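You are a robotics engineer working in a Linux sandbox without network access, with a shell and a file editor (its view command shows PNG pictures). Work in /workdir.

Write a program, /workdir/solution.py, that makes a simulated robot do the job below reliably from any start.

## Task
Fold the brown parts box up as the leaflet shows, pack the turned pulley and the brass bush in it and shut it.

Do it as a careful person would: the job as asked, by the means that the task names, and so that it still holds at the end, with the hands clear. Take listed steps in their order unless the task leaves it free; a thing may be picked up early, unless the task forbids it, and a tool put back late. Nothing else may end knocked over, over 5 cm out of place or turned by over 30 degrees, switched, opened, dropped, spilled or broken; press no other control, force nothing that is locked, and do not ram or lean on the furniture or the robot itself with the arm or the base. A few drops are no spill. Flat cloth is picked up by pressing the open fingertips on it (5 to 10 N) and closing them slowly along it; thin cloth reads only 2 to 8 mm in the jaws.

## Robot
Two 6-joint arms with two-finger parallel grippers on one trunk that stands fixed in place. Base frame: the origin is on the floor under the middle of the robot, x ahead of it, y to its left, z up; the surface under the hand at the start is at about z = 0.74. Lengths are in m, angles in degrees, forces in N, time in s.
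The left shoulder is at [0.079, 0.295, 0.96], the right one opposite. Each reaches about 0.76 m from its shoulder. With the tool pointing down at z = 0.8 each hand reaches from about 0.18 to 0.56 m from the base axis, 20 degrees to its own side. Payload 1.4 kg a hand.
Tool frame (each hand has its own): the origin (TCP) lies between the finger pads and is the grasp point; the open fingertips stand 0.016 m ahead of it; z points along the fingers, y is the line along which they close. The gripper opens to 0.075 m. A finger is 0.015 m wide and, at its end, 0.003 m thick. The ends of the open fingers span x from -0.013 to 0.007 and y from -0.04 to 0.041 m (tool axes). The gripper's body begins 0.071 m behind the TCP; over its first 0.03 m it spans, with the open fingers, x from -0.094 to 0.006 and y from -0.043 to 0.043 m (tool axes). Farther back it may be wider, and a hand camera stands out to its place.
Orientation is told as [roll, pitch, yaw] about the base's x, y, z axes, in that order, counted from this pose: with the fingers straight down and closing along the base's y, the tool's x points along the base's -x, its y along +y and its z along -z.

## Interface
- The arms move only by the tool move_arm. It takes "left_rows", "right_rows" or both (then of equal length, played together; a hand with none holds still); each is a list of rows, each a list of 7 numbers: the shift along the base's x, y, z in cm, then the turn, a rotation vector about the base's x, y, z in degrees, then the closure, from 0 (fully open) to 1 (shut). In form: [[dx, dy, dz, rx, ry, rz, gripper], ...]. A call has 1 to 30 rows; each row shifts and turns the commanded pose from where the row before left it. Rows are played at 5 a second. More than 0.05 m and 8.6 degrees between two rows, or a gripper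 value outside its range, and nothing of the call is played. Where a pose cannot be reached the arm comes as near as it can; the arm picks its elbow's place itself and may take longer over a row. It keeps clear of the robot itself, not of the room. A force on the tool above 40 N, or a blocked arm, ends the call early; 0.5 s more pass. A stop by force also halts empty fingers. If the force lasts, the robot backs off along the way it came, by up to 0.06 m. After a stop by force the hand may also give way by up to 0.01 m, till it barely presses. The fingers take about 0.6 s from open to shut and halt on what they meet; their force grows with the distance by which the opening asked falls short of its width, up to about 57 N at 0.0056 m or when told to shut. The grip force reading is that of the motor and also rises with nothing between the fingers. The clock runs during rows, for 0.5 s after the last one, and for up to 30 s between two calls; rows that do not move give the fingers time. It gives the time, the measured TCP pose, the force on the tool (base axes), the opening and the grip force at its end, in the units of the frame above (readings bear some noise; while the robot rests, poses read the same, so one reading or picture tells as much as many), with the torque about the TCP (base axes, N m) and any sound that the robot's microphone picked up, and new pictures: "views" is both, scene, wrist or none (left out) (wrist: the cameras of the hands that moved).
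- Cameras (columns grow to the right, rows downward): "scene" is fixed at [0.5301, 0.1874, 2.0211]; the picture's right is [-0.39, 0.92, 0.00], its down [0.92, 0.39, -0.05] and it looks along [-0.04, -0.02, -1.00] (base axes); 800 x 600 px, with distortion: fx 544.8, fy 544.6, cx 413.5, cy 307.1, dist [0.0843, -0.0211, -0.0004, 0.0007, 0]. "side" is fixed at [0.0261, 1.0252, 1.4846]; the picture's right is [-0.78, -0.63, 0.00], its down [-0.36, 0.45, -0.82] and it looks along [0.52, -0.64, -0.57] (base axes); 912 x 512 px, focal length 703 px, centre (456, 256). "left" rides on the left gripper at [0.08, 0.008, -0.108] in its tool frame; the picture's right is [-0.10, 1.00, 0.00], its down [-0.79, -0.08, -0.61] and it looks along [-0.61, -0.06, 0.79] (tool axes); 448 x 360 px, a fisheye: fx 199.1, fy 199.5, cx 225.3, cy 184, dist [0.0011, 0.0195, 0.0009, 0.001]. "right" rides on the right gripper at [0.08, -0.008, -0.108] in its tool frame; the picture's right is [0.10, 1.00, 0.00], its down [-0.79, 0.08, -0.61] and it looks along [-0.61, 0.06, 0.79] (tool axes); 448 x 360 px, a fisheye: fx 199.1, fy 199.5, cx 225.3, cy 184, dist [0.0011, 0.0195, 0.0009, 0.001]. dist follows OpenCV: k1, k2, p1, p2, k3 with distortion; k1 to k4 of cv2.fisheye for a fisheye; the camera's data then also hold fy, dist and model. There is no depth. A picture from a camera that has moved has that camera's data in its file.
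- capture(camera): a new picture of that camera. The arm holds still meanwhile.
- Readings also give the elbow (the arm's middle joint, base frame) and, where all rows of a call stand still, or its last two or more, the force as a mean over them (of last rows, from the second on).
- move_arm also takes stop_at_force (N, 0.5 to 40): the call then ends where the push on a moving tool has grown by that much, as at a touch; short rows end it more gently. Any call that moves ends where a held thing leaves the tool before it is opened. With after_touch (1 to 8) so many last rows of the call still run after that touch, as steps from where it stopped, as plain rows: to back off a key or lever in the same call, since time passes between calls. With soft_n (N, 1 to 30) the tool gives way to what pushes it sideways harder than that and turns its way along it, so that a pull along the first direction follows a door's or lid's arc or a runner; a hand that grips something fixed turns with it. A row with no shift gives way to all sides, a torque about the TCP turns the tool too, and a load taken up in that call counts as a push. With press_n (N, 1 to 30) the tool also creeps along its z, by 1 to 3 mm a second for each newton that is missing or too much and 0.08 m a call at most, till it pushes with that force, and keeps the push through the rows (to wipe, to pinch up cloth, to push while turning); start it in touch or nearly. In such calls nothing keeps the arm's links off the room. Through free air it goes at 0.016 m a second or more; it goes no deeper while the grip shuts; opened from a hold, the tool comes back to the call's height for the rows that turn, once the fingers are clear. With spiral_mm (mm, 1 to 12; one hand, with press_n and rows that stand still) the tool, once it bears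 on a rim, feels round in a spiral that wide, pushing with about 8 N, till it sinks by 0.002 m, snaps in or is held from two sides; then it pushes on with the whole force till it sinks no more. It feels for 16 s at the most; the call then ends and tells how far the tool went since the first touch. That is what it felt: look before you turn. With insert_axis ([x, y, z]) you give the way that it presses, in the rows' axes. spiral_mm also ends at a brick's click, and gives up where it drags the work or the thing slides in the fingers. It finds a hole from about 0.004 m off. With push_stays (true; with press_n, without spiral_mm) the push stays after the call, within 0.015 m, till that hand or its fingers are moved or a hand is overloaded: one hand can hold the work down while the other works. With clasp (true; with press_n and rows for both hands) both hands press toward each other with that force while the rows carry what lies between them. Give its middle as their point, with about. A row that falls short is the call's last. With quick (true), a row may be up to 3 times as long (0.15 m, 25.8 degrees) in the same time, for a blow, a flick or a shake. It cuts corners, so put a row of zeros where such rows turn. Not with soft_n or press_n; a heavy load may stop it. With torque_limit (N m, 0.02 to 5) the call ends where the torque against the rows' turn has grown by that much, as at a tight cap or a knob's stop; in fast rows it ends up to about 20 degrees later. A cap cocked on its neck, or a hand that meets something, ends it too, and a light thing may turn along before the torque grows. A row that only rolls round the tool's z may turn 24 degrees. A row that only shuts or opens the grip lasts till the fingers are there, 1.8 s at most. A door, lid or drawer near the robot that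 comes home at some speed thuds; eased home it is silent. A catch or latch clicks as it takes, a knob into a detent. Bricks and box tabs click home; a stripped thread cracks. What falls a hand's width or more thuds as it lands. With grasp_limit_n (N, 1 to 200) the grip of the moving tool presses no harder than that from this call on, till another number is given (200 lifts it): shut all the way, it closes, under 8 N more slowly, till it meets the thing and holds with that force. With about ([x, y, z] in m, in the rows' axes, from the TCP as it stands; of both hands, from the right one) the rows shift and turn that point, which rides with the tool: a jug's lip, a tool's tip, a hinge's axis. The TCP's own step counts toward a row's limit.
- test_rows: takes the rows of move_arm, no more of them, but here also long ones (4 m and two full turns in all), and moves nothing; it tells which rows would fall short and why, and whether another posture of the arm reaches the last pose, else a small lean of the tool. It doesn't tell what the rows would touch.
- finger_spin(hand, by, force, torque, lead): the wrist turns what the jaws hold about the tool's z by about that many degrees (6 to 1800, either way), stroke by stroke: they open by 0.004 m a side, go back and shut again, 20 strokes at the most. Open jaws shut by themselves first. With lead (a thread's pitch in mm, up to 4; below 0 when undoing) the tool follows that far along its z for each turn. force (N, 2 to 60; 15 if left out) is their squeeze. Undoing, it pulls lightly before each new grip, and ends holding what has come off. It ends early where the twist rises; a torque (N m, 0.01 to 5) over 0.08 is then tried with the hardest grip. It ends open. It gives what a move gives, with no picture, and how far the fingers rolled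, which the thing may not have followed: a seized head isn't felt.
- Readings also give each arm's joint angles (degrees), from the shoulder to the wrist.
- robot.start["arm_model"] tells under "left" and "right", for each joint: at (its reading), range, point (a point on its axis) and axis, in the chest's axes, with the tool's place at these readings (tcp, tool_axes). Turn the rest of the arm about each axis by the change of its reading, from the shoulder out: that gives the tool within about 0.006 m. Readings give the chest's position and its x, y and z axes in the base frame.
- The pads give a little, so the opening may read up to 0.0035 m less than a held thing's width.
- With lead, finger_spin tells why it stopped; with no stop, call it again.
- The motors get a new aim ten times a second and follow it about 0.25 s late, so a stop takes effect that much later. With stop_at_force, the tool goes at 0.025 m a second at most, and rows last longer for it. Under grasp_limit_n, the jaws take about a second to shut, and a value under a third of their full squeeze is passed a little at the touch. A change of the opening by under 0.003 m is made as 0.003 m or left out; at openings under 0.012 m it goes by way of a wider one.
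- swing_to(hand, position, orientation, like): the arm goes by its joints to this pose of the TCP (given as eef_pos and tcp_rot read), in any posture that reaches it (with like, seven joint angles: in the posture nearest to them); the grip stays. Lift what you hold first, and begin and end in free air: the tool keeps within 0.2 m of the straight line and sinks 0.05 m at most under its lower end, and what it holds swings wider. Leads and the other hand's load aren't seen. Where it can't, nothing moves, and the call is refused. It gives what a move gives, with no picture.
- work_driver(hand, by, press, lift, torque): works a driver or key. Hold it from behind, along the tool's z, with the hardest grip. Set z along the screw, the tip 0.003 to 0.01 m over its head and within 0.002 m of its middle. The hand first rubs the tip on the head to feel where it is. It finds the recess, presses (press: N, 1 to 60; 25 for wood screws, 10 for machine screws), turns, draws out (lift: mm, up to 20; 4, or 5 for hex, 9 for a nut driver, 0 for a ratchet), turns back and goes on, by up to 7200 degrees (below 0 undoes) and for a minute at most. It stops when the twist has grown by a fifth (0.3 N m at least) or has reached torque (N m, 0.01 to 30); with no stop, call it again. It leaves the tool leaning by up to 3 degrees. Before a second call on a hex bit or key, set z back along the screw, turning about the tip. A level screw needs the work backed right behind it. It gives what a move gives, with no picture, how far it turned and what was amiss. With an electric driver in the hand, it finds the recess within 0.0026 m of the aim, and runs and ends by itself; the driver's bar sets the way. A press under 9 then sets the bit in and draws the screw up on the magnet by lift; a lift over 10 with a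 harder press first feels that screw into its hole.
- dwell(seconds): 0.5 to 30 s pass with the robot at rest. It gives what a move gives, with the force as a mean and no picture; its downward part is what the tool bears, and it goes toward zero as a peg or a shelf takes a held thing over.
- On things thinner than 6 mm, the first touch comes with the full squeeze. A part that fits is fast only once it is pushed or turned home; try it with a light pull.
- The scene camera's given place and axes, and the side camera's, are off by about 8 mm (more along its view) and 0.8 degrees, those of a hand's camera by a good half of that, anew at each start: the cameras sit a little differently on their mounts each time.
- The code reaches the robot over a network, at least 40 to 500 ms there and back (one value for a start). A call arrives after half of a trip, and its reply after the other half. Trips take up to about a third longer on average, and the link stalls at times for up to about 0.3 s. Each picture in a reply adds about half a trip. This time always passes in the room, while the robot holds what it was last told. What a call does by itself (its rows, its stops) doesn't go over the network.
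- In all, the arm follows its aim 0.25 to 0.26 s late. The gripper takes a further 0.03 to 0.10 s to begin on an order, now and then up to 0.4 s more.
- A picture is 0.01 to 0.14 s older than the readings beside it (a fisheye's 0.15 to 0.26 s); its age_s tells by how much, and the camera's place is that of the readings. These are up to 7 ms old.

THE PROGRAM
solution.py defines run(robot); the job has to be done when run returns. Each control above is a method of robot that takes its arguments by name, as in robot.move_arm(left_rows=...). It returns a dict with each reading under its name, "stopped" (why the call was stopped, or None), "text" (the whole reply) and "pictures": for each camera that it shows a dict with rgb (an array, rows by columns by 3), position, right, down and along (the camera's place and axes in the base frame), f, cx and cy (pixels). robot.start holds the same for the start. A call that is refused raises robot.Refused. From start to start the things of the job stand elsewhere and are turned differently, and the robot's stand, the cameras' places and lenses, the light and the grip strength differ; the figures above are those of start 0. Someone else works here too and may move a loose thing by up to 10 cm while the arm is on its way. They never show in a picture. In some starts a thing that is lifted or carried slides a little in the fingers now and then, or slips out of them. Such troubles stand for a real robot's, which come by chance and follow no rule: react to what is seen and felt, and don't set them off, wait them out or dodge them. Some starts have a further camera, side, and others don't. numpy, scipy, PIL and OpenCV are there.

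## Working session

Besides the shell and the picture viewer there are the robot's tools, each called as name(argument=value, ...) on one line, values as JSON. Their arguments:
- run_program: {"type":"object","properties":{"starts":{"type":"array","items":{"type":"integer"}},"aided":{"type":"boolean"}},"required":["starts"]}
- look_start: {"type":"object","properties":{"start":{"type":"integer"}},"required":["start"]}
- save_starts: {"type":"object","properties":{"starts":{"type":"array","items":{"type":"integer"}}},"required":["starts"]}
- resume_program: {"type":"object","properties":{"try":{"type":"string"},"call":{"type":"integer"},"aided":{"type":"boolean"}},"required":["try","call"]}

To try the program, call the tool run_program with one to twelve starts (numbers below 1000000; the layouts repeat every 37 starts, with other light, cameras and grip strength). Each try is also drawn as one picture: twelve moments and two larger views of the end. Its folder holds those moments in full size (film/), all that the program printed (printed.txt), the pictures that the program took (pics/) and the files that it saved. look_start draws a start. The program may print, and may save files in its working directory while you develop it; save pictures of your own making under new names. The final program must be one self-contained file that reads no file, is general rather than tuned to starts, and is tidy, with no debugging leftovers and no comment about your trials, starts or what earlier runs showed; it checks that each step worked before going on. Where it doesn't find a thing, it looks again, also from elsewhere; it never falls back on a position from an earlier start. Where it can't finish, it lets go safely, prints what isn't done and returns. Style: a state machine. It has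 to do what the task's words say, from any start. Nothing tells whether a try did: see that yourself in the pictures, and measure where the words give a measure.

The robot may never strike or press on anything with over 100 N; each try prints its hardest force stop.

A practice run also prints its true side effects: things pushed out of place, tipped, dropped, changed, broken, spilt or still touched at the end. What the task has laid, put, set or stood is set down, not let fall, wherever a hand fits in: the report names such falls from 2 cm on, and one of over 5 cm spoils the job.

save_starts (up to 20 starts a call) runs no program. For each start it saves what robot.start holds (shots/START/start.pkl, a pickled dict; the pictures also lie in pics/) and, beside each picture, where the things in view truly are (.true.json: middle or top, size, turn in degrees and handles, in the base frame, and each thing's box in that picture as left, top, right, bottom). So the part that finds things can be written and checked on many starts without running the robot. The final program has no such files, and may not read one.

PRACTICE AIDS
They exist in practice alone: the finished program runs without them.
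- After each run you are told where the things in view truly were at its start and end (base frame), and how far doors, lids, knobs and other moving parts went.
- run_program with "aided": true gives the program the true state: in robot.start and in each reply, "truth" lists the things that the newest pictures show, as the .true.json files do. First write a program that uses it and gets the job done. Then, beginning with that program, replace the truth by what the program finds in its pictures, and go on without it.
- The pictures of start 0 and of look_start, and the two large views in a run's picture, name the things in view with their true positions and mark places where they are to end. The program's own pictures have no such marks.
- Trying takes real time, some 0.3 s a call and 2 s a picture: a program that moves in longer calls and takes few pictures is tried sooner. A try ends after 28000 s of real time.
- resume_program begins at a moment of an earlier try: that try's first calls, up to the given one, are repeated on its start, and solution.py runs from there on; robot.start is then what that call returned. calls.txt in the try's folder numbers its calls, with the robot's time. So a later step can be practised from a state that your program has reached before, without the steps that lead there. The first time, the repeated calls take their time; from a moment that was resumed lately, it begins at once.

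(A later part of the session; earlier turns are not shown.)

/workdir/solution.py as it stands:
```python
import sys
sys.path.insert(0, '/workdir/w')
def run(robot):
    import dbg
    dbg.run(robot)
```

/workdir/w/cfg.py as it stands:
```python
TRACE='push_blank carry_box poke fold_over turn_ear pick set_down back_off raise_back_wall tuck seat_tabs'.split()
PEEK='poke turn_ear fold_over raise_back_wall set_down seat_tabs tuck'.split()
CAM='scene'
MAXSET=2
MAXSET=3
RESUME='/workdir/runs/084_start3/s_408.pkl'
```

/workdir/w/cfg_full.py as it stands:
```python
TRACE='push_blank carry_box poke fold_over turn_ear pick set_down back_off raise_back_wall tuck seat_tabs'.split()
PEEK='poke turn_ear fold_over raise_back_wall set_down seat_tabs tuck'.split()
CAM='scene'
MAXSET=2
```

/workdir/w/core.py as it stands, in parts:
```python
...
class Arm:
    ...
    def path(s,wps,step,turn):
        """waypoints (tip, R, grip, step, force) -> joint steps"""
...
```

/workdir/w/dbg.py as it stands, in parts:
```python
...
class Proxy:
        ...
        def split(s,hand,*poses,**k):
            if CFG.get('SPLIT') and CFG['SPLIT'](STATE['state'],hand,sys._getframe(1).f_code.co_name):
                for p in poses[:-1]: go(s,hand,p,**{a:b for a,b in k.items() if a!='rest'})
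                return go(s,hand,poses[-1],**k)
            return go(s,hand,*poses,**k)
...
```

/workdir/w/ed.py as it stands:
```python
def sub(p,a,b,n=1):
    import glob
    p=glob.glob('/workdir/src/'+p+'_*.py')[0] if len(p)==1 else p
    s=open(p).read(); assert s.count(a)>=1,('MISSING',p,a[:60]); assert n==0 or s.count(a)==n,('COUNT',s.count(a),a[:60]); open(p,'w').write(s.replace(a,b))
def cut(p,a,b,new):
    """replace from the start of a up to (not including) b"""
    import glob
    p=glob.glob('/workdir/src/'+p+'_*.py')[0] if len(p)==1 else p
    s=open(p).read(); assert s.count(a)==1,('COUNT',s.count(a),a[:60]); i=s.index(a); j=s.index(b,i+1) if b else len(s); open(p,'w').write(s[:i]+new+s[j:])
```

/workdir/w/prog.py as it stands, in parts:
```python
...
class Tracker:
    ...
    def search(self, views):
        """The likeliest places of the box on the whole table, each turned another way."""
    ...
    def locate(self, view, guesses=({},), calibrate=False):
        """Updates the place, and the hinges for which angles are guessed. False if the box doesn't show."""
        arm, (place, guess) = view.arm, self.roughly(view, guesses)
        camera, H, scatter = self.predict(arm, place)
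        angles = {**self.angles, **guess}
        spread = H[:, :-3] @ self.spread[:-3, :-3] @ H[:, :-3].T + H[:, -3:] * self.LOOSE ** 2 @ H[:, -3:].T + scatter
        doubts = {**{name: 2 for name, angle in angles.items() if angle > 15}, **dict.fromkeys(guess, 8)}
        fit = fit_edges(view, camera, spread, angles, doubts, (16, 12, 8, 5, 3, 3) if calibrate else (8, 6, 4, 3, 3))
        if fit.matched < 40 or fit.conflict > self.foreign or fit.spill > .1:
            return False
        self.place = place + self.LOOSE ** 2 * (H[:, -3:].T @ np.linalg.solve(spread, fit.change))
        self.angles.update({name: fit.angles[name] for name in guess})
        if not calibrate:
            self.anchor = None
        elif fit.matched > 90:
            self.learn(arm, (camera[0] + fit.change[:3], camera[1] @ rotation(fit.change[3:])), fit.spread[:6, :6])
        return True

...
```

```bash
cd /workdir && w/oo 70
```

```text
== runs/086_start3

408 ===== flap
408 fold_over left flap
414 poke left flap 33 14 > poke [355.0 -70.0 -0.3] ls89 rs90 lbe88 rbe86 fw90 wt81 iw99 fl12 lw103 rw100
434 locate v3 l OK m154 c0.00 s0.00 [355.4 -65.3 0.2] mv [1.8 0.5 0.4] err [0.4 4.7 0.5] | fl48 | T fl50 > fold_over fl50
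435 ===== back_wall
448 raise_back_wall > raise_back_wall [355.0 -65.0 -0.5] lbe89 rbe89 wt82 iw97 bw83 l8
459 locate v6 l OK m168 c0.00 s0.00 [354.1 -62.5 -0.8] mv [-1.0 5.1 -0.5] err [-0.9 2.5 -0.4] | bw40 | T bw40
459 ===== pack
465 spot v8 pulley OK 0.66 [325.4 -370.1] err [-0.6 0.9]
465 pick pulley (15,5,22)
468 spot v9 pulley OK 0.67 [326.5 -370.5] err [0.5 0.5]
470 spot v10 pulley OK 0.68 [326.9 -370.0] err [0.9 1.0]
474 set_down pulley [329.8 -368.3 4.0] [313.7 -58.5 7.0] 80 > set_down lbe88 rbe88 bw40 l0 p[314.0 -64.0 11.0] b[553.0 -342.0 9.0]
484 spot v11 pulley OK 0.62 [313.4 -61.4] err [-0.6 2.6]
487 locate v12 r OK m147 c0.05 s0.00 [354.3 -61.9 -0.5] mv [0.6 -0.0 0.0] err [-1.7 3.1 -0.0]
490 spot v13 bush OK 0.57 [555.2 -339.9] err [2.2 2.1]
490 pick bush (15,5,22)
493 spot v14 bush OK 0.57 [554.7 -340.2] err [1.7 1.8]
495 spot v15 bush OK 0.62 [556.7 -339.8] err [3.7 2.2]
499 set_down bush [556.1 -339.4 8.5] [380.3 -59.1 11.5] 80 > set_down p[314.0 -64.0 11.0] b[377.0 -64.0 12.0]
509 spot v16 bush OK 0.45 [376.9 -61.1] err [-0.1 2.9]
509 ===== shut
512 locate v17 l OK m176 c0.06 s0.00 [355.5 -61.1 -0.9] mv [1.3 0.8 -0.4] err [-0.5 3.9 -0.4] | bw40 | T bw40
515 locate v18 r OK m156 c0.07 s0.08 [354.9 -59.1 -0.0] mv [-0.6 1.9 0.9] err [-1.1 5.9 0.5]
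516 raise_back_wall > raise_back_wall [356.0 -64.0 -0.5] lbe89 rbe89 bw82 l5
525 tuck > tuck [357.0 -58.0 -0.4] bw88 l92 fl88 lw102
540 ===== check
542 locate v19 l OK m134 c0.00 s0.00 [355.0 -57.3 0.1] mv [0.1 1.9 0.1] err [-2.0 0.7 0.5] | bw89 l87 | T bw88 l92
544 END setbacks {} real 206 s cpu 19 s

12:23
```

View /workdir/runs/086_start3/film.png

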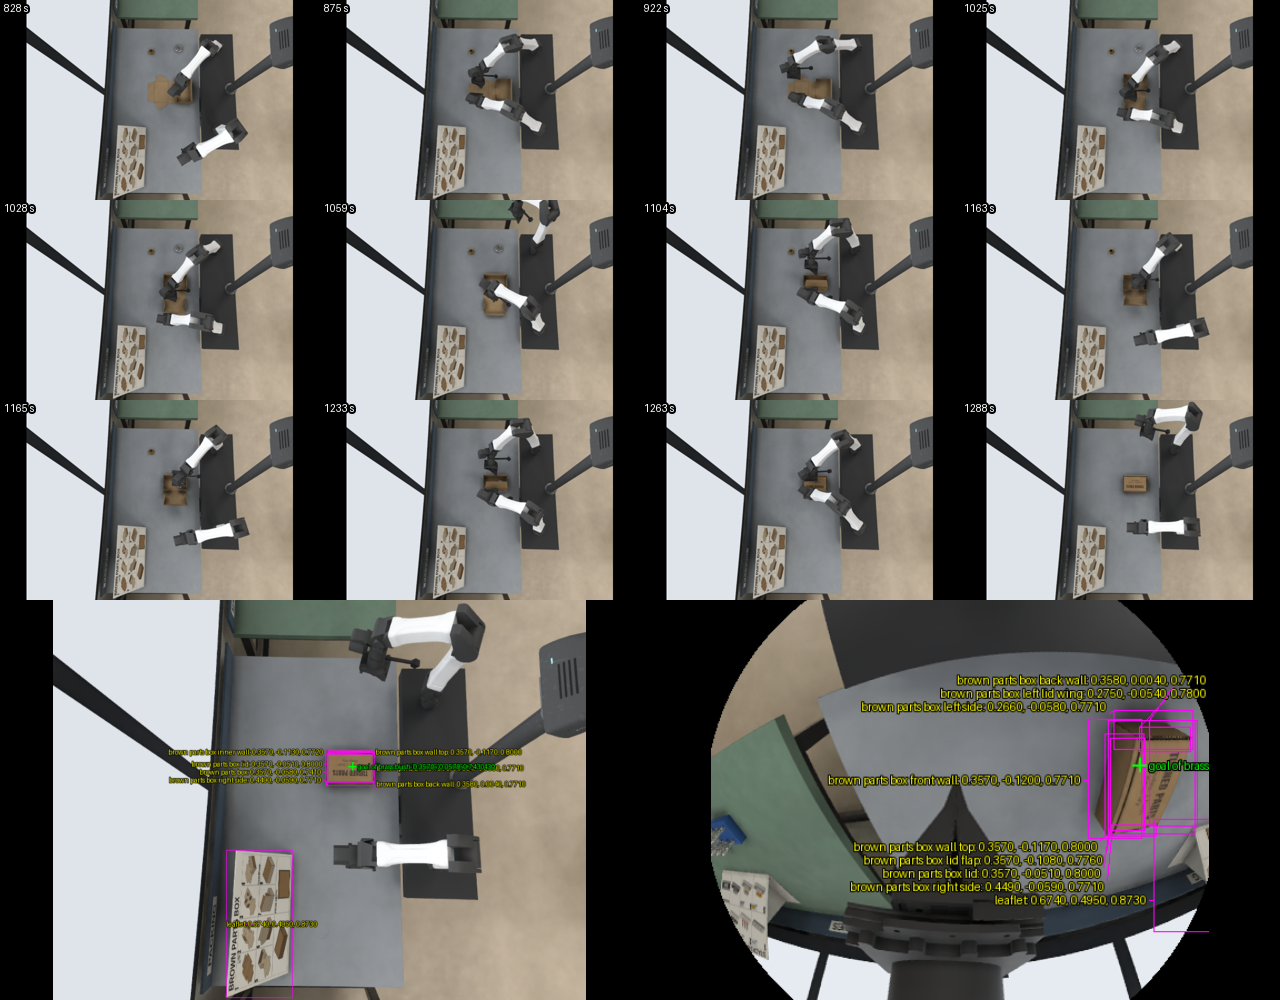

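```bash
cd /workdir && python3 - <<'E'
import sys; sys.path.insert(0,'w')
from ed import *
sub('d',"fit.spill > .1:","fit.spill > .15:")
E
./build; cp w/cfg_full.py w/cfg.py; sed -i 's/MAXSET=2/MAXSET=3/' w/cfg.py w/cfg_full.py; cat w/dry2.py; cat w/dryall; rm -rf /tmp/src_086; cp -r src /tmp/src_086
```

```text
"""dry run of the program with an ideal fake robot and no vision"""
import sys,pickle,time,traceback; sys.path.insert(0,'/workdir/w')
import prog,geo,numpy as np
from prog import *
class Fake:
    class Refused(Exception): pass
    def __init__(s,i):
        s.start=pickle.load(open(f'/workdir/shots/{i}/start.pkl','rb')); s.t=0; s.n=0; s.pics=0; s.mingap=(999,''); s.job=None; s.openings={h:75 for h in HANDS}
    def reply(s,**k):
        r=dict(s.start,stopped=None,text='heard: click, click',time=s.t); s.n+=1
        for h,a in s.job.arms.items():
            p,R=a.chain(a.aim.joints)[:2]; R=R@DOWN
            r[h+'_eef_pos']=(p+TABLE_TOP)/1e3; r[h+'_tcp_rot']=[atan2(R[2,1],R[2,2]),atan2(-R[2,0],np.hypot(*R[:2,0])),atan2(R[1,0],R[0,0])]
            j=np.zeros(7); j[a.JOINTS]=a.aim.joints; r[h+'_joint angles']=j
            o=a.aim.opening
            if o<2:
                o=2; tip=a.aimed().at
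                for f in traceback.walk_stack(None):
                    if f[0].f_code.co_name in('pick','set_down'): o=f[0].f_locals['part'].width
            r[h+'_opening']=o/1e3
        g=gap_between(*(a.unfold(*a.true(a.aim.joints)[:2])[1] for a in s.job.arms.values()))
        if g<s.mingap[0]: s.mingap=(round(g),[f[0].f_code.co_name+':%d'%f[1] for f in traceback.walk_stack(None) if 'prog' in f[0].f_code.co_filename][3:6])
        return r
    def move_arm(s,left_rows=None,right_rows=None,**k):
        for rows in left_rows,right_rows:
            if rows is not None:
                rows=np.array(rows); assert 1<=len(rows)<=30 and norm(rows[:,:3]).max()<5 and norm(rows[:,3:6]).max()<8.6 and 0<=rows[:,6].min() and rows[:,6].max()<=1
                n=len(rows)
        s.t+=n/5+.9; return s.reply()
    def dwell(s,seconds): s.t+=seconds; return s.reply()
    def capture(s,camera): s.t+=.6; s.pics+=1; return s.reply()
    def swing_to(s,**k): return s.reply()
def main(i,verbose=False):
    T=geo.things(i); b=T['brown parts box']; true=np.r_[np.array(b['centre'][:2])*1e3,b['yaw']]
    parts={k:np.array(T[n]['centre'])*(1e3,1e3,0) for k,n in (('pulley','turned pulley'),('bush','brass bush'))}
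    r=Fake(i); job=r.job=Job(r); V=[View(r.start['pictures'][k]) for k in ('scene','left','right')]
    draw=job.room.draw; job.room.draw=lambda views,place: draw(V,true)
    job.view=lambda hand: (r.capture(hand),(lambda v:(setattr(v,'arm',job.arms[hand]),v)[1])(copy(V[1])))[1]
    job.box.search=lambda views:[true]
    def locate(view,guesses=({},),calibrate=False):
        job.box.lessons[view.arm.hand]+=1
        for n in guesses[0]: job.box.angles.setdefault(n,0)
        return True
    job.box.locate=locate
    job.spot_part=lambda view,part,*a,**k: parts[part.name]
    sd=job.set_down
    def set_down(part,start,end,*a): sd(part,start,end,*a); parts[part.name]=end.at*(1,1,0); info.append('set %s %s'%(part.name[0],np.rint(end.at[:2])))
    job.set_down=set_down; info=[]; cnt=Counter()
    for n in 'push_blank','carry_box':
        def w(*a,f=getattr(job,n),n=n): cnt[n]+=1; f(*a); verbose and print(n,np.rint(job.box.place))
        setattr(job,n,w)
    en=job.enter
    def enter(state):
        if verbose: print(state,round(r.t),r.n,r.mingap); r.mingap=(999,'')
        try: return en(state)
        except Setback as e:
            info.append('SETBACK %s %s @%s'%(state,e,' '.join('%s:%d'%(f.name,f.lineno) for f in traceback.extract_tb(e.__traceback__) if 'prog' in f.filename))); return 'done'
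    job.enter=enter; t=time.time()
    import io,contextlib
    with contextlib.redirect_stdout(sys.stdout if verbose else io.StringIO()): job.run()
    bad=[x.replace('enter:','').replace('SETBACK ','') for x in info if 'SETBACK' in x]
    if verbose or bad or r.mingap[0]<0: print(i,np.rint(true),*cnt.values(),'t%d'%r.t,r.mingap if r.mingap[0]<0 else '',*(info if verbose else bad),flush=True)
    if verbose and job.planner: print({k:(np.rint(v),job.planner.shortfall(k,v[None])) for k,v in job.planner.places.items()})
    return job
if __name__=='__main__':
    ids=[int(a) for a in sys.argv[1:] if a!='v']
    for i in ids or range(37): main(i,'v' in sys.argv)
#!/bin/bash
cd /workdir; (python3 w/dry2.py $(seq 0 2 36) > /tmp/d1 2>&1 & python3 w/dry2.py $(seq 1 2 35) > /tmp/d2 2>&1; wait; sort -n /tmp/d1 /tmp/d2 | sed -E "s/'//g; s/ +/ /g" | cut -c1-230 | head -${1:-14})
```

run_program(starts=[1,2,5,9], aided=true)

```text
start 1: the program ran to its end; ended at 1305 s after 590 calls; force stops 0; side effects: none; picture: runs/087_start1/film.png
truly, at the start (base frame, m): brown parts box middle [0.419, 0.079, 0.741], turned -121.0 degrees; turned pulley middle [0.302, -0.2, 0.748], turned 146.0 degrees; brown parts box inside top [0.421, 0.078, 0.743], turned -121.0 degrees; brass bush middle [0.331, -0.103, 0.749], turned 164.0 degrees; brown parts box front wall middle [0.342, 0.127, 0.741], turned to -0.0 degrees (shut 90.0, open 0.0); brown parts box wall top middle [0.314, 0.144, 0.741], turned to -0.0 degrees (shut 90.0, open 0.0); brown parts box inner wall middle [0.287, 0.16, 0.741], turned to -0.0 degrees (shut 90.0, open 0.0); brown parts box right front ear middle [0.282, 0.022, 0.741], turned to -0.0 degrees (shut 90.0, open 0.0); brown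 parts box right side middle [0.356, -0.024, 0.741], turned to -0.0 degrees (shut 90.0, open 0.0); brown parts box left front ear middle [0.408, 0.228, 0.741], turned to -0.0 degrees (shut 90.0, open 0.0); brown parts box left side middle [0.482, 0.182, 0.741], turned to -0.0 degrees (shut 90.0, open 0.0); brown parts box right back ear middle [0.431, -0.069, 0.741], turned to 0.0 degrees (shut 90.0, open 0.0); brown parts box back wall middle [0.497, 0.032, 0.741], turned to -0.0 degrees (shut 90.0, open 0.0); brown parts box left back ear middle [0.557, 0.136, 0.741], turned to 0.0 degrees (shut 90.0, open 0.0); brown parts box right lid wing middle [0.516, -0.106, 0.741], turned to 0.0 degrees (shut 90.0, open 0.0); brown parts box lid middle [0.57, -0.013, 0.741], turned to -0.0 degrees (shut 90.0, open 0.0)
truly, at the end (base frame, m): brown parts box middle [0.346, -0.06, 0.741], turned -1.0 degrees; turned pulley middle [0.301, -0.059, 0.751], turned 124.0 degrees; brown parts box inside top [0.346, -0.059, 0.743], turned -1.0 degrees; brown parts box left front ear middle [0.283, -0.118, 0.771], turned to 89.6 degrees (shut 90.0, open 0.0); brown parts box wall top middle [0.345, -0.119, 0.8], turned to 80.7 degrees (shut 90.0, open 0.0); brown parts box front wall middle [0.345, -0.122, 0.771], turned to 89.6 degrees (shut 90.0, open 0.0); brown parts box inner wall middle [0.345, -0.115, 0.772], turned to 98.5 degrees (shut 90.0, open 0.0); brown parts box lid flap middle [0.345, -0.111, 0.776], turned to 88.1 degrees (shut 90.0, open 0.0); brown parts box right front ear middle [0.408, -0.119, 0.771], turned to 89.6 degrees (shut 90.0, open 0.0); brown parts box left side middle [0.254, -0.059, 0.771], turned to 89.3 degrees (shut 90.0, open 0.0); brown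 parts box left lid wing middle [0.262, -0.055, 0.779], turned to 99.7 degrees (shut 90.0, open 0.0); brown parts box left back ear middle [0.284, -0.001, 0.771], turned to 89.5 degrees (shut 90.0, open 0.0); brown parts box back wall middle [0.346, 0.002, 0.771], turned to 87.8 degrees (shut 90.0, open 0.0); brown parts box lid middle [0.346, -0.053, 0.8], turned to 91.7 degrees (shut 90.0, open 0.0); brown parts box right back ear middle [0.409, -0.003, 0.771], turned to 89.5 degrees (shut 90.0, open 0.0); brown parts box right lid wing middle [0.43, -0.057, 0.779], turned to 97.6 degrees (shut 90.0, open 0.0)
truly, parts that move: brown parts box front wall turns from 90 (shut) to 0 (open) degrees: -0 at the start, -0.3 to 90.5 on the way, 89.6 at the end; brown parts box wall top turns from 90 (shut) to 0 (open) degrees: -0 at the start, -0 to 97 on the way, 80.7 at the end; brown parts box inner wall turns from 90 (shut) to 0 (open) degrees: -0 at the start, -0 to 110.7 on the way, 98.5 at the end; brown parts box right front ear turns from 90 (shut) to 0 (open) degrees: -0 at the start, -39.5 to 140.1 on the way, 89.6 at the end; brown parts box right side turns from 90 (shut) to 0 (open) degrees: -0 at the start, -0 to 149.8 on the way, 89.2 at the end; brown parts box left front ear turns from 90 (shut) to 0 (open) degrees: -0 at the start, -29.3 to 139.8 on the way, 89.6 at the end; brown parts box left side turns from 90 (shut) to 0 (open) degrees: -0 at the start, -0 to 147.4 on the way, 89.3 at the end; brown parts box right back ear turns from 90 (shut) to 0 (open) degrees: 0 at the start, -39.4 to 148 on the way, 89.5 at the end
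clear: the part slipped out of the fingers
pack: the part slipped out of the fingers
The box is folded, packed and shut.

start 2: the program ran to its end; ended at 1322 s after 572 calls; force stops 0; side effects: none; picture: runs/087_start2/film.png
truly, at the start (base frame, m): brown parts box middle [0.345, 0.261, 0.741], turned 23.0 degrees; turned pulley middle [0.274, -0.133, 0.748], turned -126.0 degrees; brown parts box inside top [0.345, 0.263, 0.743], turned 23.0 degrees; brass bush middle [0.373, 0.022, 0.749], turned 128.0 degrees; brown parts box left front ear middle [0.268, 0.134, 0.741], turned to -0.0 degrees (shut 90.0, open 0.0); brown parts box inner wall middle [0.405, 0.118, 0.741], turned to -0.0 degrees (shut 90.0, open 0.0); brown parts box wall top middle [0.393, 0.148, 0.741], turned to -0.0 degrees (shut 90.0, open 0.0); brown parts box back wall middle [0.31, 0.345, 0.741], turned to -0.0 degrees (shut 90.0, open 0.0); brown parts box left back ear middle [0.2, 0.296, 0.741], turned to 0.0 degrees (shut 90.0, open 0.0); brown parts box left side middle [0.234, 0.215, 0.741], turned to -0.0 degrees (shut 90.0, open 0.0); brown parts box front wall middle [0.38, 0.178, 0.741], turned to -0.0 degrees (shut 90.0, open 0.0); brown parts box lid middle [0.277, 0.424, 0.741], turned to -0.0 degrees (shut 90.0, open 0.0); brown parts box left lid wing middle [0.177, 0.385, 0.741], turned to 0.0 degrees (shut 90.0, open 0.0); brown parts box right back ear middle [0.422, 0.389, 0.741], turned to 0.0 degrees (shut 90.0, open 0.0); brown parts box right side middle [0.456, 0.308, 0.741], turned to -0.0 degrees (shut 90.0, open 0.0); brown parts box right lid wing middle [0.376, 0.468, 0.741], turned to 0.0 degrees (shut 90.0, open 0.0)
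truly, at the end (base frame, m): brown parts box middle [0.361, -0.056, 0.741], turned 2.0 degrees; turned pulley middle [0.315, -0.058, 0.751], turned 170.0 degrees; brown parts box inside top [0.361, -0.055, 0.743], turned 2.0 degrees; brass bush middle [0.38, -0.055, 0.752], turned 37.0 degrees; brown parts box left front ear middle [0.3, -0.117, 0.771], turned to 89.6 degrees (shut 90.0, open 0.0); brown parts box wall top middle [0.363, -0.115, 0.8], turned to 81.4 degrees (shut 90.0, open 0.0); brown parts box front wall middle [0.363, -0.118, 0.771], turned to 89.6 degrees (shut 90.0, open 0.0); brown parts box inner wall middle [0.363, -0.111, 0.772], turned to 97.8 degrees (shut 90.0, open 0.0); brown parts box lid flap middle [0.363, -0.107, 0.775], turned to 87.6 degrees (shut 90.0, open 0.0); brown parts box left side middle [0.269, -0.059, 0.771], turned to 89.3 degrees (shut 90.0, open 0.0); brown parts box right front ear middle [0.425, -0.113, 0.771], turned to 89.6 degrees (shut 90.0, open 0.0); brown parts box left lid wing middle [0.278, -0.055, 0.779], turned to 101.0 degrees (shut 90.0, open 0.0); brown parts box lid middle [0.361, -0.049, 0.799], turned to 92.3 degrees (shut 90.0, open 0.0); brown parts box left back ear middle [0.297, 0.0, 0.771], turned to 89.5 degrees (shut 90.0, open 0.0); brown parts box back wall middle [0.359, 0.006, 0.771], turned to 87.9 degrees (shut 90.0, open 0.0); brown parts box right back ear middle [0.422, 0.004, 0.771], turned to 89.6 degrees (shut 90.0, open 0.0)
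truly, parts that move: brown parts box left front ear turns from 90 (shut) to 0 (open) degrees: -0 at the start, -30.5 to 139.7 on the way, 89.6 at the end; brown parts box inner wall turns from 90 (shut) to 0 (open) degrees: -0 at the start, -0 to 108.8 on the way, 97.8 at the end; brown parts box wall top turns from 90 (shut) to 0 (open) degrees: -0 at the start, -0.1 to 97.5 on the way, 81.4 at the end; brown parts box back wall turns from 90 (shut) to 0 (open) degrees: -0 at the start, -1.8 to 90.4 on the way, 87.9 at the end; brown parts box left back ear turns from 90 (shut) to 0 (open) degrees: 0 at the start, -30.4 to 147.8 on the way, 89.5 at the end; brown parts box left side turns from 90 (shut) to 0 (open) degrees: -0 at the start, -0 to 147.6 on the way, 89.3 at the end; brown parts box front wall turns from 90 (shut) to 0 (open) degrees: -0 at the start, -0.5 to 90.4 on the way, 89.6 at the end; brown parts box lid turns from 90 (shut) to 0 (open) degrees: -0 at the start, -0.1 to 92.3 on the way, 92.3 at the end
The box is folded, packed and shut.

start 5: the program ran to its end; ended at 1278 s after 577 calls; force stops 0; side effects: none; picture: runs/087_start5/film.png
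truly, at the start (base frame, m): brown parts box middle [0.424, 0.133, 0.741], turned -138.0 degrees; turned pulley middle [0.353, -0.094, 0.748], turned -40.0 degrees; brown parts box inside top [0.425, 0.132, 0.743], turned -138.0 degrees; brass bush middle [0.314, -0.29, 0.749], turned -77.0 degrees; brown parts box right lid wing middle [0.463, -0.072, 0.741], turned to 0.0 degrees (shut 90.0, open 0.0); brown parts box right back ear middle [0.392, -0.013, 0.741], turned to 0.0 degrees (shut 90.0, open 0.0); leaflet middle [0.626, 0.488, 0.873], turned -104.0 degrees; brown parts box left front ear middle [0.455, 0.279, 0.741], turned to -0.0 degrees (shut 90.0, open 0.0); brown parts box inner wall middle [0.321, 0.249, 0.741], turned to -0.0 degrees (shut 90.0, open 0.0); brown parts box wall top middle [0.342, 0.225, 0.741], turned to -0.0 degrees (shut 90.0, open 0.0); brown parts box lid flap middle [0.595, -0.059, 0.741], turned to -0.0 degrees (shut 90.0, open 0.0); brown parts box lid middle [0.541, 0.002, 0.741], turned to -0.0 degrees (shut 90.0, open 0.0); brown parts box right side middle [0.334, 0.053, 0.741], turned to -0.0 degrees (shut 90.0, open 0.0); brown parts box front wall middle [0.363, 0.201, 0.741], turned to -0.0 degrees (shut 90.0, open 0.0); brown parts box back wall middle [0.484, 0.065, 0.741], turned to -0.0 degrees (shut 90.0, open 0.0); brown parts box left side middle [0.514, 0.214, 0.741], turned to -0.0 degrees (shut 90.0, open 0.0)
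truly, at the end (base frame, m): brown parts box middle [0.347, -0.065, 0.741], turned -1.0 degrees; turned pulley middle [0.306, -0.065, 0.751], turned -75.0 degrees; brown parts box inside top [0.347, -0.063, 0.743], turned -1.0 degrees; brass bush middle [0.374, -0.065, 0.752], turned -79.0 degrees; brown parts box left front ear middle [0.284, -0.123, 0.771], turned to 89.6 degrees (shut 90.0, open 0.0); brown parts box wall top middle [0.346, -0.123, 0.8], turned to 80.7 degrees (shut 90.0, open 0.0); brown parts box front wall middle [0.346, -0.127, 0.771], turned to 89.6 degrees (shut 90.0, open 0.0); brown parts box inner wall middle [0.346, -0.12, 0.772], turned to 98.5 degrees (shut 90.0, open 0.0); brown parts box lid flap middle [0.346, -0.115, 0.778], turned to 88.8 degrees (shut 90.0, open 0.0); brown parts box right front ear middle [0.409, -0.124, 0.771], turned to 89.6 degrees (shut 90.0, open 0.0); brown parts box left lid wing middle [0.264, -0.06, 0.78], turned to 99.7 degrees (shut 90.0, open 0.0); brown parts box left side middle [0.255, -0.064, 0.771], turned to 89.2 degrees (shut 90.0, open 0.0); brown parts box left back ear middle [0.285, -0.006, 0.771], turned to 89.5 degrees (shut 90.0, open 0.0); brown parts box back wall middle [0.348, -0.002, 0.771], turned to 87.8 degrees (shut 90.0, open 0.0); brown parts box lid middle [0.347, -0.058, 0.801], turned to 90.9 degrees (shut 90.0, open 0.0); brown parts box right back ear middle [0.41, -0.007, 0.771], turned to 89.5 degrees (shut 90.0, open 0.0)
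truly, parts that move: brown parts box right lid wing turns from 90 (shut) to 0 (open) degrees: 0 at the start, 0 to 165 on the way, 97.4 at the end; brown parts box right back ear turns from 90 (shut) to 0 (open) degrees: 0 at the start, -31.8 to 148 on the way, 89.5 at the end; brown parts box left front ear turns from 90 (shut) to 0 (open) degrees: -0 at the start, -29.5 to 140.2 on the way, 89.6 at the end; brown parts box inner wall turns from 90 (shut) to 0 (open) degrees: -0 at the start, -0 to 111.5 on the way, 98.5 at the end; brown parts box wall top turns from 90 (shut) to 0 (open) degrees: -0 at the start, -0 to 97.1 on the way, 80.7 at the end; brown parts box lid flap turns from 90 (shut) to 0 (open) degrees: -0 at the start, -0 to 99.4 on the way, 88.8 at the end; brown parts box lid turns from 90 (shut) to 0 (open) degrees: -0 at the start, -0.1 to 90.9 on the way, 90.9 at the end; brown parts box right side turns from 90 (shut) to 0 (open) degrees: -0 at the start, -0 to 147.9 on the way, 89.2 at the end
The box is folded, packed and shut.

start 9: the program ran to its end; ended at 1249 s after 541 calls; force stops 0; side effects: none; picture: runs/087_start9/film.png
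truly, at the start (base frame, m): brown parts box middle [0.305, 0.063, 0.741], turned -118.0 degrees; turned pulley middle [0.337, -0.215, 0.748], turned 130.0 degrees; brown parts box inside top [0.307, 0.062, 0.743], turned -118.0 degrees; brass bush middle [0.198, -0.162, 0.749], turned 167.0 degrees; brown parts box right lid wing middle [0.413, -0.116, 0.741], turned to 0.0 degrees (shut 90.0, open 0.0); brown parts box right back ear middle [0.327, -0.085, 0.741], turned to 0.0 degrees (shut 90.0, open 0.0); brown parts box left side middle [0.362, 0.169, 0.741], turned to -0.0 degrees (shut 90.0, open 0.0); brown parts box back wall middle [0.386, 0.02, 0.741], turned to -0.0 degrees (shut 90.0, open 0.0); brown parts box front wall middle [0.225, 0.105, 0.741], turned to -0.0 degrees (shut 90.0, open 0.0); brown parts box left back ear middle [0.439, 0.128, 0.741], turned to 0.0 degrees (shut 90.0, open 0.0); brown parts box wall top middle [0.197, 0.12, 0.741], turned to -0.0 degrees (shut 90.0, open 0.0); brown parts box left front ear middle [0.284, 0.21, 0.741], turned to -0.0 degrees (shut 90.0, open 0.0); brown parts box right side middle [0.249, -0.044, 0.741], turned to -0.0 degrees (shut 90.0, open 0.0); brown parts box inner wall middle [0.168, 0.135, 0.741], turned to -0.0 degrees (shut 90.0, open 0.0); brown parts box right front ear middle [0.172, -0.003, 0.741], turned to -0.0 degrees (shut 90.0, open 0.0); brown parts box lid middle [0.461, -0.02, 0.741], turned to -0.0 degrees (shut 90.0, open 0.0)
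truly, at the end (base frame, m): brown parts box middle [0.354, -0.055, 0.741], turned -1.0 degrees; turned pulley middle [0.316, -0.055, 0.751], turned 112.0 degrees; brown parts box inside top [0.354, -0.053, 0.743], turned -1.0 degrees; brass bush middle [0.378, -0.052, 0.752], turned 146.0 degrees; brown parts box left front ear middle [0.291, -0.113, 0.771], turned to 89.6 degrees (shut 90.0, open 0.0); brown parts box wall top middle [0.354, -0.113, 0.8], turned to 80.8 degrees (shut 90.0, open 0.0); brown parts box front wall middle [0.354, -0.117, 0.771], turned to 89.6 degrees (shut 90.0, open 0.0); brown parts box inner wall middle [0.354, -0.11, 0.772], turned to 98.4 degrees (shut 90.0, open 0.0); brown parts box lid flap middle [0.354, -0.105, 0.776], turned to 88.1 degrees (shut 90.0, open 0.0); brown parts box right front ear middle [0.416, -0.114, 0.771], turned to 89.6 degrees (shut 90.0, open 0.0); brown parts box left side middle [0.263, -0.054, 0.771], turned to 89.8 degrees (shut 90.0, open 0.0); brown parts box left back ear middle [0.293, 0.004, 0.771], turned to 89.5 degrees (shut 90.0, open 0.0); brown parts box left lid wing middle [0.271, -0.05, 0.779], turned to 99.8 degrees (shut 90.0, open 0.0); brown parts box back wall middle [0.355, 0.008, 0.771], turned to 87.8 degrees (shut 90.0, open 0.0); brown parts box lid middle [0.354, -0.048, 0.8], turned to 91.7 degrees (shut 90.0, open 0.0); brown parts box right back ear middle [0.417, 0.003, 0.771], turned to 89.5 degrees (shut 90.0, open 0.0)
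truly, parts that move: brown parts box right lid wing turns from 90 (shut) to 0 (open) degrees: 0 at the start, -0.2 to 169.5 on the way, 100.1 at the end; brown parts box right back ear turns from 90 (shut) to 0 (open) degrees: 0 at the start, -35.8 to 147 on the way, 89.5 at the end; brown parts box left side turns from 90 (shut) to 0 (open) degrees: -0 at the start, -0 to 148 on the way, 89.8 at the end; brown parts box back wall turns from 90 (shut) to 0 (open) degrees: -0 at the start, -1.3 to 90.4 on the way, 87.8 at the end; brown parts box front wall turns from 90 (shut) to 0 (open) degrees: -0 at the start, -0.4 to 90.5 on the way, 89.6 at the end; brown parts box left back ear turns from 90 (shut) to 0 (open) degrees: 0 at the start, -31.9 to 147.2 on the way, 89.5 at the end; brown parts box wall top turns from 90 (shut) to 0 (open) degrees: -0 at the start, -0 to 97.6 on the way, 80.8 at the end; brown parts box left front ear turns from 90 (shut) to 0 (open) degrees: -0 at the start, -32 to 139.9 on the way, 89.6 at the end
The box is folded, packed and shut.
```

```bash
cd /workdir && python3 - <<'E'
import sys; sys.path.insert(0,'w')
from ed import *
sub('/workdir/w/sm',"if re.search('SETBACK|STOPPED|CRASH|REFUSED|thud|out of reach',l):","if re.search('SETBACK|STOPPED|CRASH|REFUSED|thud|out of reach',l) and not (state=='roll' and 'held thing' in l):")
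sub('/workdir/w/sm',"' '.join(l.split()[2:]))[:170]","' '.join(l.split()[2:]).replace('; the commanded pose is now the measured one',''))[:170]")
E
w/sm 4
```

```text
087_start1 last check push 1 carry 4 seat 2 FAIL 0 590 1305.4 real 748 s cpu 74 s
    56 clear STOPPED stopped in row 13 (right hand): the held thing left the tool 
    56 clear SETBACK the part slipped out of the fingers @ clear:1719 put_aside:1611 set_down:1597 move:886 play:868 >p[318.0 -370.0 8.0] b[386.0 -296.0 9.0]
    524 pack STOPPED stopped in row 7 (right hand): the held thing left the tool 
    524 pack SETBACK the part slipped out of the fingers @ pack:1906 set_down:1597 move:886 play:868 >p[301.0 -61.0 11.0] b[398.0 -270.0 9.0]
087_start2 last check push 6 carry 4 seat 1 FAIL 1 572 1322.0 real 760 s cpu 77 s
087_start5 last check push 2 carry 4 seat 3 FAIL 1 577 1277.6 real 741 s cpu 73 s
087_start9 last check push 2 carry 4 seat 1 FAIL 0 541 1248.6 real 726 s cpu 72 s
```

```bash
cd /workdir && ./build final && wc solution.py && rm -rf /tmp/src_087 && cp -r src /tmp/src_087
```

```text
 1967 11561 97741 solution.py
```

run_program(starts=[1011])

```text
start 1011: the program ran to its end; ended at 791 s after 313 calls; force stops 0; side effects: none; picture: runs/088_start1011/film.png
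truly, at the start (base frame, m): brown parts box middle [0.457, 0.135, 0.741], turned -114.0 degrees; turned pulley middle [0.329, -0.044, 0.748], turned 120.0 degrees; brown parts box inside top [0.459, 0.135, 0.743], turned -114.0 degrees; brass bush middle [0.44, -0.135, 0.749], turned 174.0 degrees; brown parts box wall top middle [0.345, 0.185, 0.741], turned to -0.0 degrees (shut 90.0, open 0.0); brown parts box front wall middle [0.374, 0.172, 0.741], turned to -0.0 degrees (shut 90.0, open 0.0); brown parts box inner wall middle [0.315, 0.198, 0.741], turned to -0.0 degrees (shut 90.0, open 0.0); brown parts box left front ear middle [0.426, 0.281, 0.741], turned to -0.0 degrees (shut 90.0, open 0.0); brown parts box right front ear middle [0.329, 0.06, 0.741], turned to -0.0 degrees (shut 90.0, open 0.0); brown parts box right side middle [0.409, 0.025, 0.741], turned to -0.0 degrees (shut 90.0, open 0.0); brown parts box left side middle [0.506, 0.246, 0.741], turned to -0.0 degrees (shut 90.0, open 0.0); brown parts box right back ear middle [0.489, -0.01, 0.741], turned to 0.0 degrees (shut 90.0, open 0.0); brown parts box back wall middle [0.54, 0.099, 0.741], turned to -0.0 degrees (shut 90.0, open 0.0); brown parts box left back ear middle [0.586, 0.21, 0.741], turned to 0.0 degrees (shut 90.0, open 0.0); brown parts box right lid wing middle [0.578, -0.036, 0.741], turned to 0.0 degrees (shut 90.0, open 0.0); brown parts box lid middle [0.619, 0.064, 0.741], turned to -0.0 degrees (shut 90.0, open 0.0)
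truly, at the end (base frame, m): brown parts box middle [0.386, -0.011, 0.742], turned -93.0 degrees; turned pulley middle [0.317, -0.38, 0.748], turned 58.0 degrees; brown parts box inside top [0.388, -0.011, 0.743], turned -93.0 degrees; brass bush middle [0.548, -0.36, 0.749], turned 143.0 degrees; brown parts box left side middle [0.39, 0.082, 0.771], turned to 87.0 degrees (shut 90.0, open 0.0); brown parts box left front ear middle [0.327, 0.055, 0.772], turned to 82.7 degrees (shut 90.0, open 0.0); brown parts box left back ear middle [0.477, 0.084, 0.77], turned to -12.0 degrees (shut 90.0, open 0.0); brown parts box front wall middle [0.295, -0.007, 0.742], turned to -0.0 degrees (shut 90.0, open 0.0); brown parts box wall top middle [0.263, -0.006, 0.742], turned to 1.0 degrees (shut 90.0, open 0.0); brown parts box inner wall middle [0.231, -0.004, 0.742], turned to 0.1 degrees (shut 90.0, open 0.0); brown parts box left lid wing middle [0.57, 0.088, 0.742], turned to 0.5 degrees (shut 90.0, open 0.0); brown parts box right front ear middle [0.321, -0.071, 0.77], turned to 82.4 degrees (shut 90.0, open 0.0); brown parts box back wall middle [0.477, -0.015, 0.742], turned to -0.1 degrees (shut 90.0, open 0.0); brown parts box right back ear middle [0.443, -0.076, 0.771], turned to 87.6 degrees (shut 90.0, open 0.0); brown parts box right side middle [0.382, -0.103, 0.771], turned to 90.1 degrees (shut 90.0, open 0.0); brown parts box lid middle [0.562, -0.019, 0.742], turned to 0.1 degrees (shut 90.0, open 0.0)
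truly, parts that move: brown parts box wall top turns from 90 (shut) to 0 (open) degrees: -0 at the start, -0 to 2 on the way, 1 at the end; brown parts box front wall turns from 90 (shut) to 0 (open) degrees: -0 at the start, -0.3 to 0.6 on the way, -0 at the end; brown parts box inner wall turns from 90 (shut) to 0 (open) degrees: -0 at the start, -0 to 0.1 on the way, 0.1 at the end; brown parts box left front ear turns from 90 (shut) to 0 (open) degrees: -0 at the start, -27.8 to 139.7 on the way, 82.7 at the end; brown parts box right front ear turns from 90 (shut) to 0 (open) degrees: -0 at the start, -46 to 139.5 on the way, 82.4 at the end; brown parts box right side turns from 90 (shut) to 0 (open) degrees: -0 at the start, -0 to 151.6 on the way, 90.1 at the end; brown parts box left side turns from 90 (shut) to 0 (open) degrees: -0 at the start, -0 to 146.4 on the way, 87 at the end; brown parts box right back ear turns from 90 (shut) to 0 (open) degrees: 0 at the start, -46 to 147.9 on the way, 87.6 at the end
clear: the part slipped out of the fingers
ears: the left arm fell short
ears: the left hand has missed the card
ears: the left hand has missed the card
ears: the left hand has missed the card
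ears: the left hand has missed the card
Stopped at the step "ears": the box is not folded, the parts are not packed and the box is not shut.
```

```bash
cd /workdir && ./build; python3 w/dry2.py 14 34 v 2>&1 | cut -c1-250 | grep -v "^[a-z_]* [0-9]* [0-9]* ("; cat w/dry3.py | head -30
```

```text
push_blank [288. 255. -24.]
push_blank [272. 227. -27.]
push_blank [285. 236. -20.]
push_blank [277. 209. -24.]
push_blank [301. 230. -11.]
push_blank [277. 160. -29.]
push_blank [296. 141. -61.]
push_blank [337. 107. -96.]
push_blank [334.  72. -93.]
push_blank [346.  76. -85.]
push_blank [345.  80. -79.]
push_blank [422. -74. -71.]
push_blank [397. -18. -82.]
carry_box [385.   0. -90.]
carry_box [380. -40.  10.]
carry_box [285.   0. -90.]
carry_box [355. -65.   0.]
The box is folded, packed and shut.
14 [275. 247. -31.] 13 4 t1399  set p [ 500. -300.] set b [270. 170.] set p [315. -62.] set b [381. -62.]
{'sides': (array([385.,   0., -90.]), array([0.])), 'ears': (array([385.,   0., -90.]), array([0.])), 'front': (array([380., -40.,  10.]), array([0.])), 'wings': (array([285.,   0., -90.]), array([0.])), 'lid': (array([355., -65.,   0.]), array([0.])
push_blank [479. 170. 148.]
push_blank [513. 139. 182.]
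push_blank [436.  97. 214.]
push_blank [338.  16. 245.]
push_blank [379.  20. 270.]
carry_box [380.  -5. 339.]
carry_box [380. -20. 380.]
carry_box [285.   0. 270.]
carry_box [355. -65. 360.]
The box is folded, packed and shut.
34 [468. 214. 114.] 5 4 t1275  set p [ 580. -290.] set b [ 580. -210.] set p [315. -62.] set b [381. -62.]
{'sides': (array([385.,  20., -90.]), array([0.])), 'ears': (array([385.,  40., -90.]), array([12.3112446])), 'front': (array([380., -20.,  20.]), array([0.])), 'wings': (array([285.,   0., -90.]), array([0.])), 'lid': (array([355., -65.,   0.]), arr
"""dry run with details on failing flights"""
import sys; sys.path.insert(0,'/workdir/w'); import functools; print=functools.partial(print,file=sys.stderr)
from dry2 import *
import glob
fly=Rig.fly
def f(s,hand,pose,rest=0):
    try: return fly(s,hand,pose,rest)
    except Setback as e:
        arm=s.arms[hand]; print(' FLY',hand,'from',np.rint(arm.aimed().at),np.rint(arm.aim.joints),'to',np.rint(pose.at),np.rint(arm.posture(pose.at-pose.turn@pose.point,pose.turn)[0]),'other',np.rint(s.arms[other(hand)].aimed().at))
        for p in arm.aimed(),pose:
            _,b,m=arm.posture(p.at-p.turn@p.point,p.turn); print('   limits %.0f leaflet %.0f apart %.0f'%(m,s.room.gap(b),s.apart(hand,p)),end='')
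        print('  clearance',np.rint(s.clearance(hand,[arm.aim.joints,arm.joints_for(pose)])))
        raise
Rig.fly=f
for i in sys.argv[1:]:
    job=main(int(i)); 
    if job.planner: print('   ',{k:(list(map(int,v)),round(job.planner.shortfall(k,v[None])[0])) for k,v in job.planner.places.items()},'at',np.rint(job.box.place),{k:np.rint(v[:2]) for k,v in job.parts.items()})
    r=job.room; im=np.zeros(r.SHAPE+(3,),np.uint8); im[r.inside>0]=110; im[r.apart<1]=(255,255,255); im=cv2.resize(im,None,fx=3,fy=3,interpolation=0)
    px=lambda p:(int((p[1]+750)*.3),int((p[0]-100)*.3))
    for p in job.box.points(): cv2.circle(im,px(p),1,(40,120,200),-1)
    for p in job.parts.values(): cv2.circle(im,px(p),7,(0,255,255),-1)
    sc=cv2.resize(cv2.imread(glob.glob(f'/workdir/shots/{i}/pics/*scene.png')[0]),(320,240))
    cv2.imwrite(f'/tmp/room{i}.png',np.hstack([cv2.putText(im,i,(5,20),0,.7,(0,255,0),2),sc]))
```

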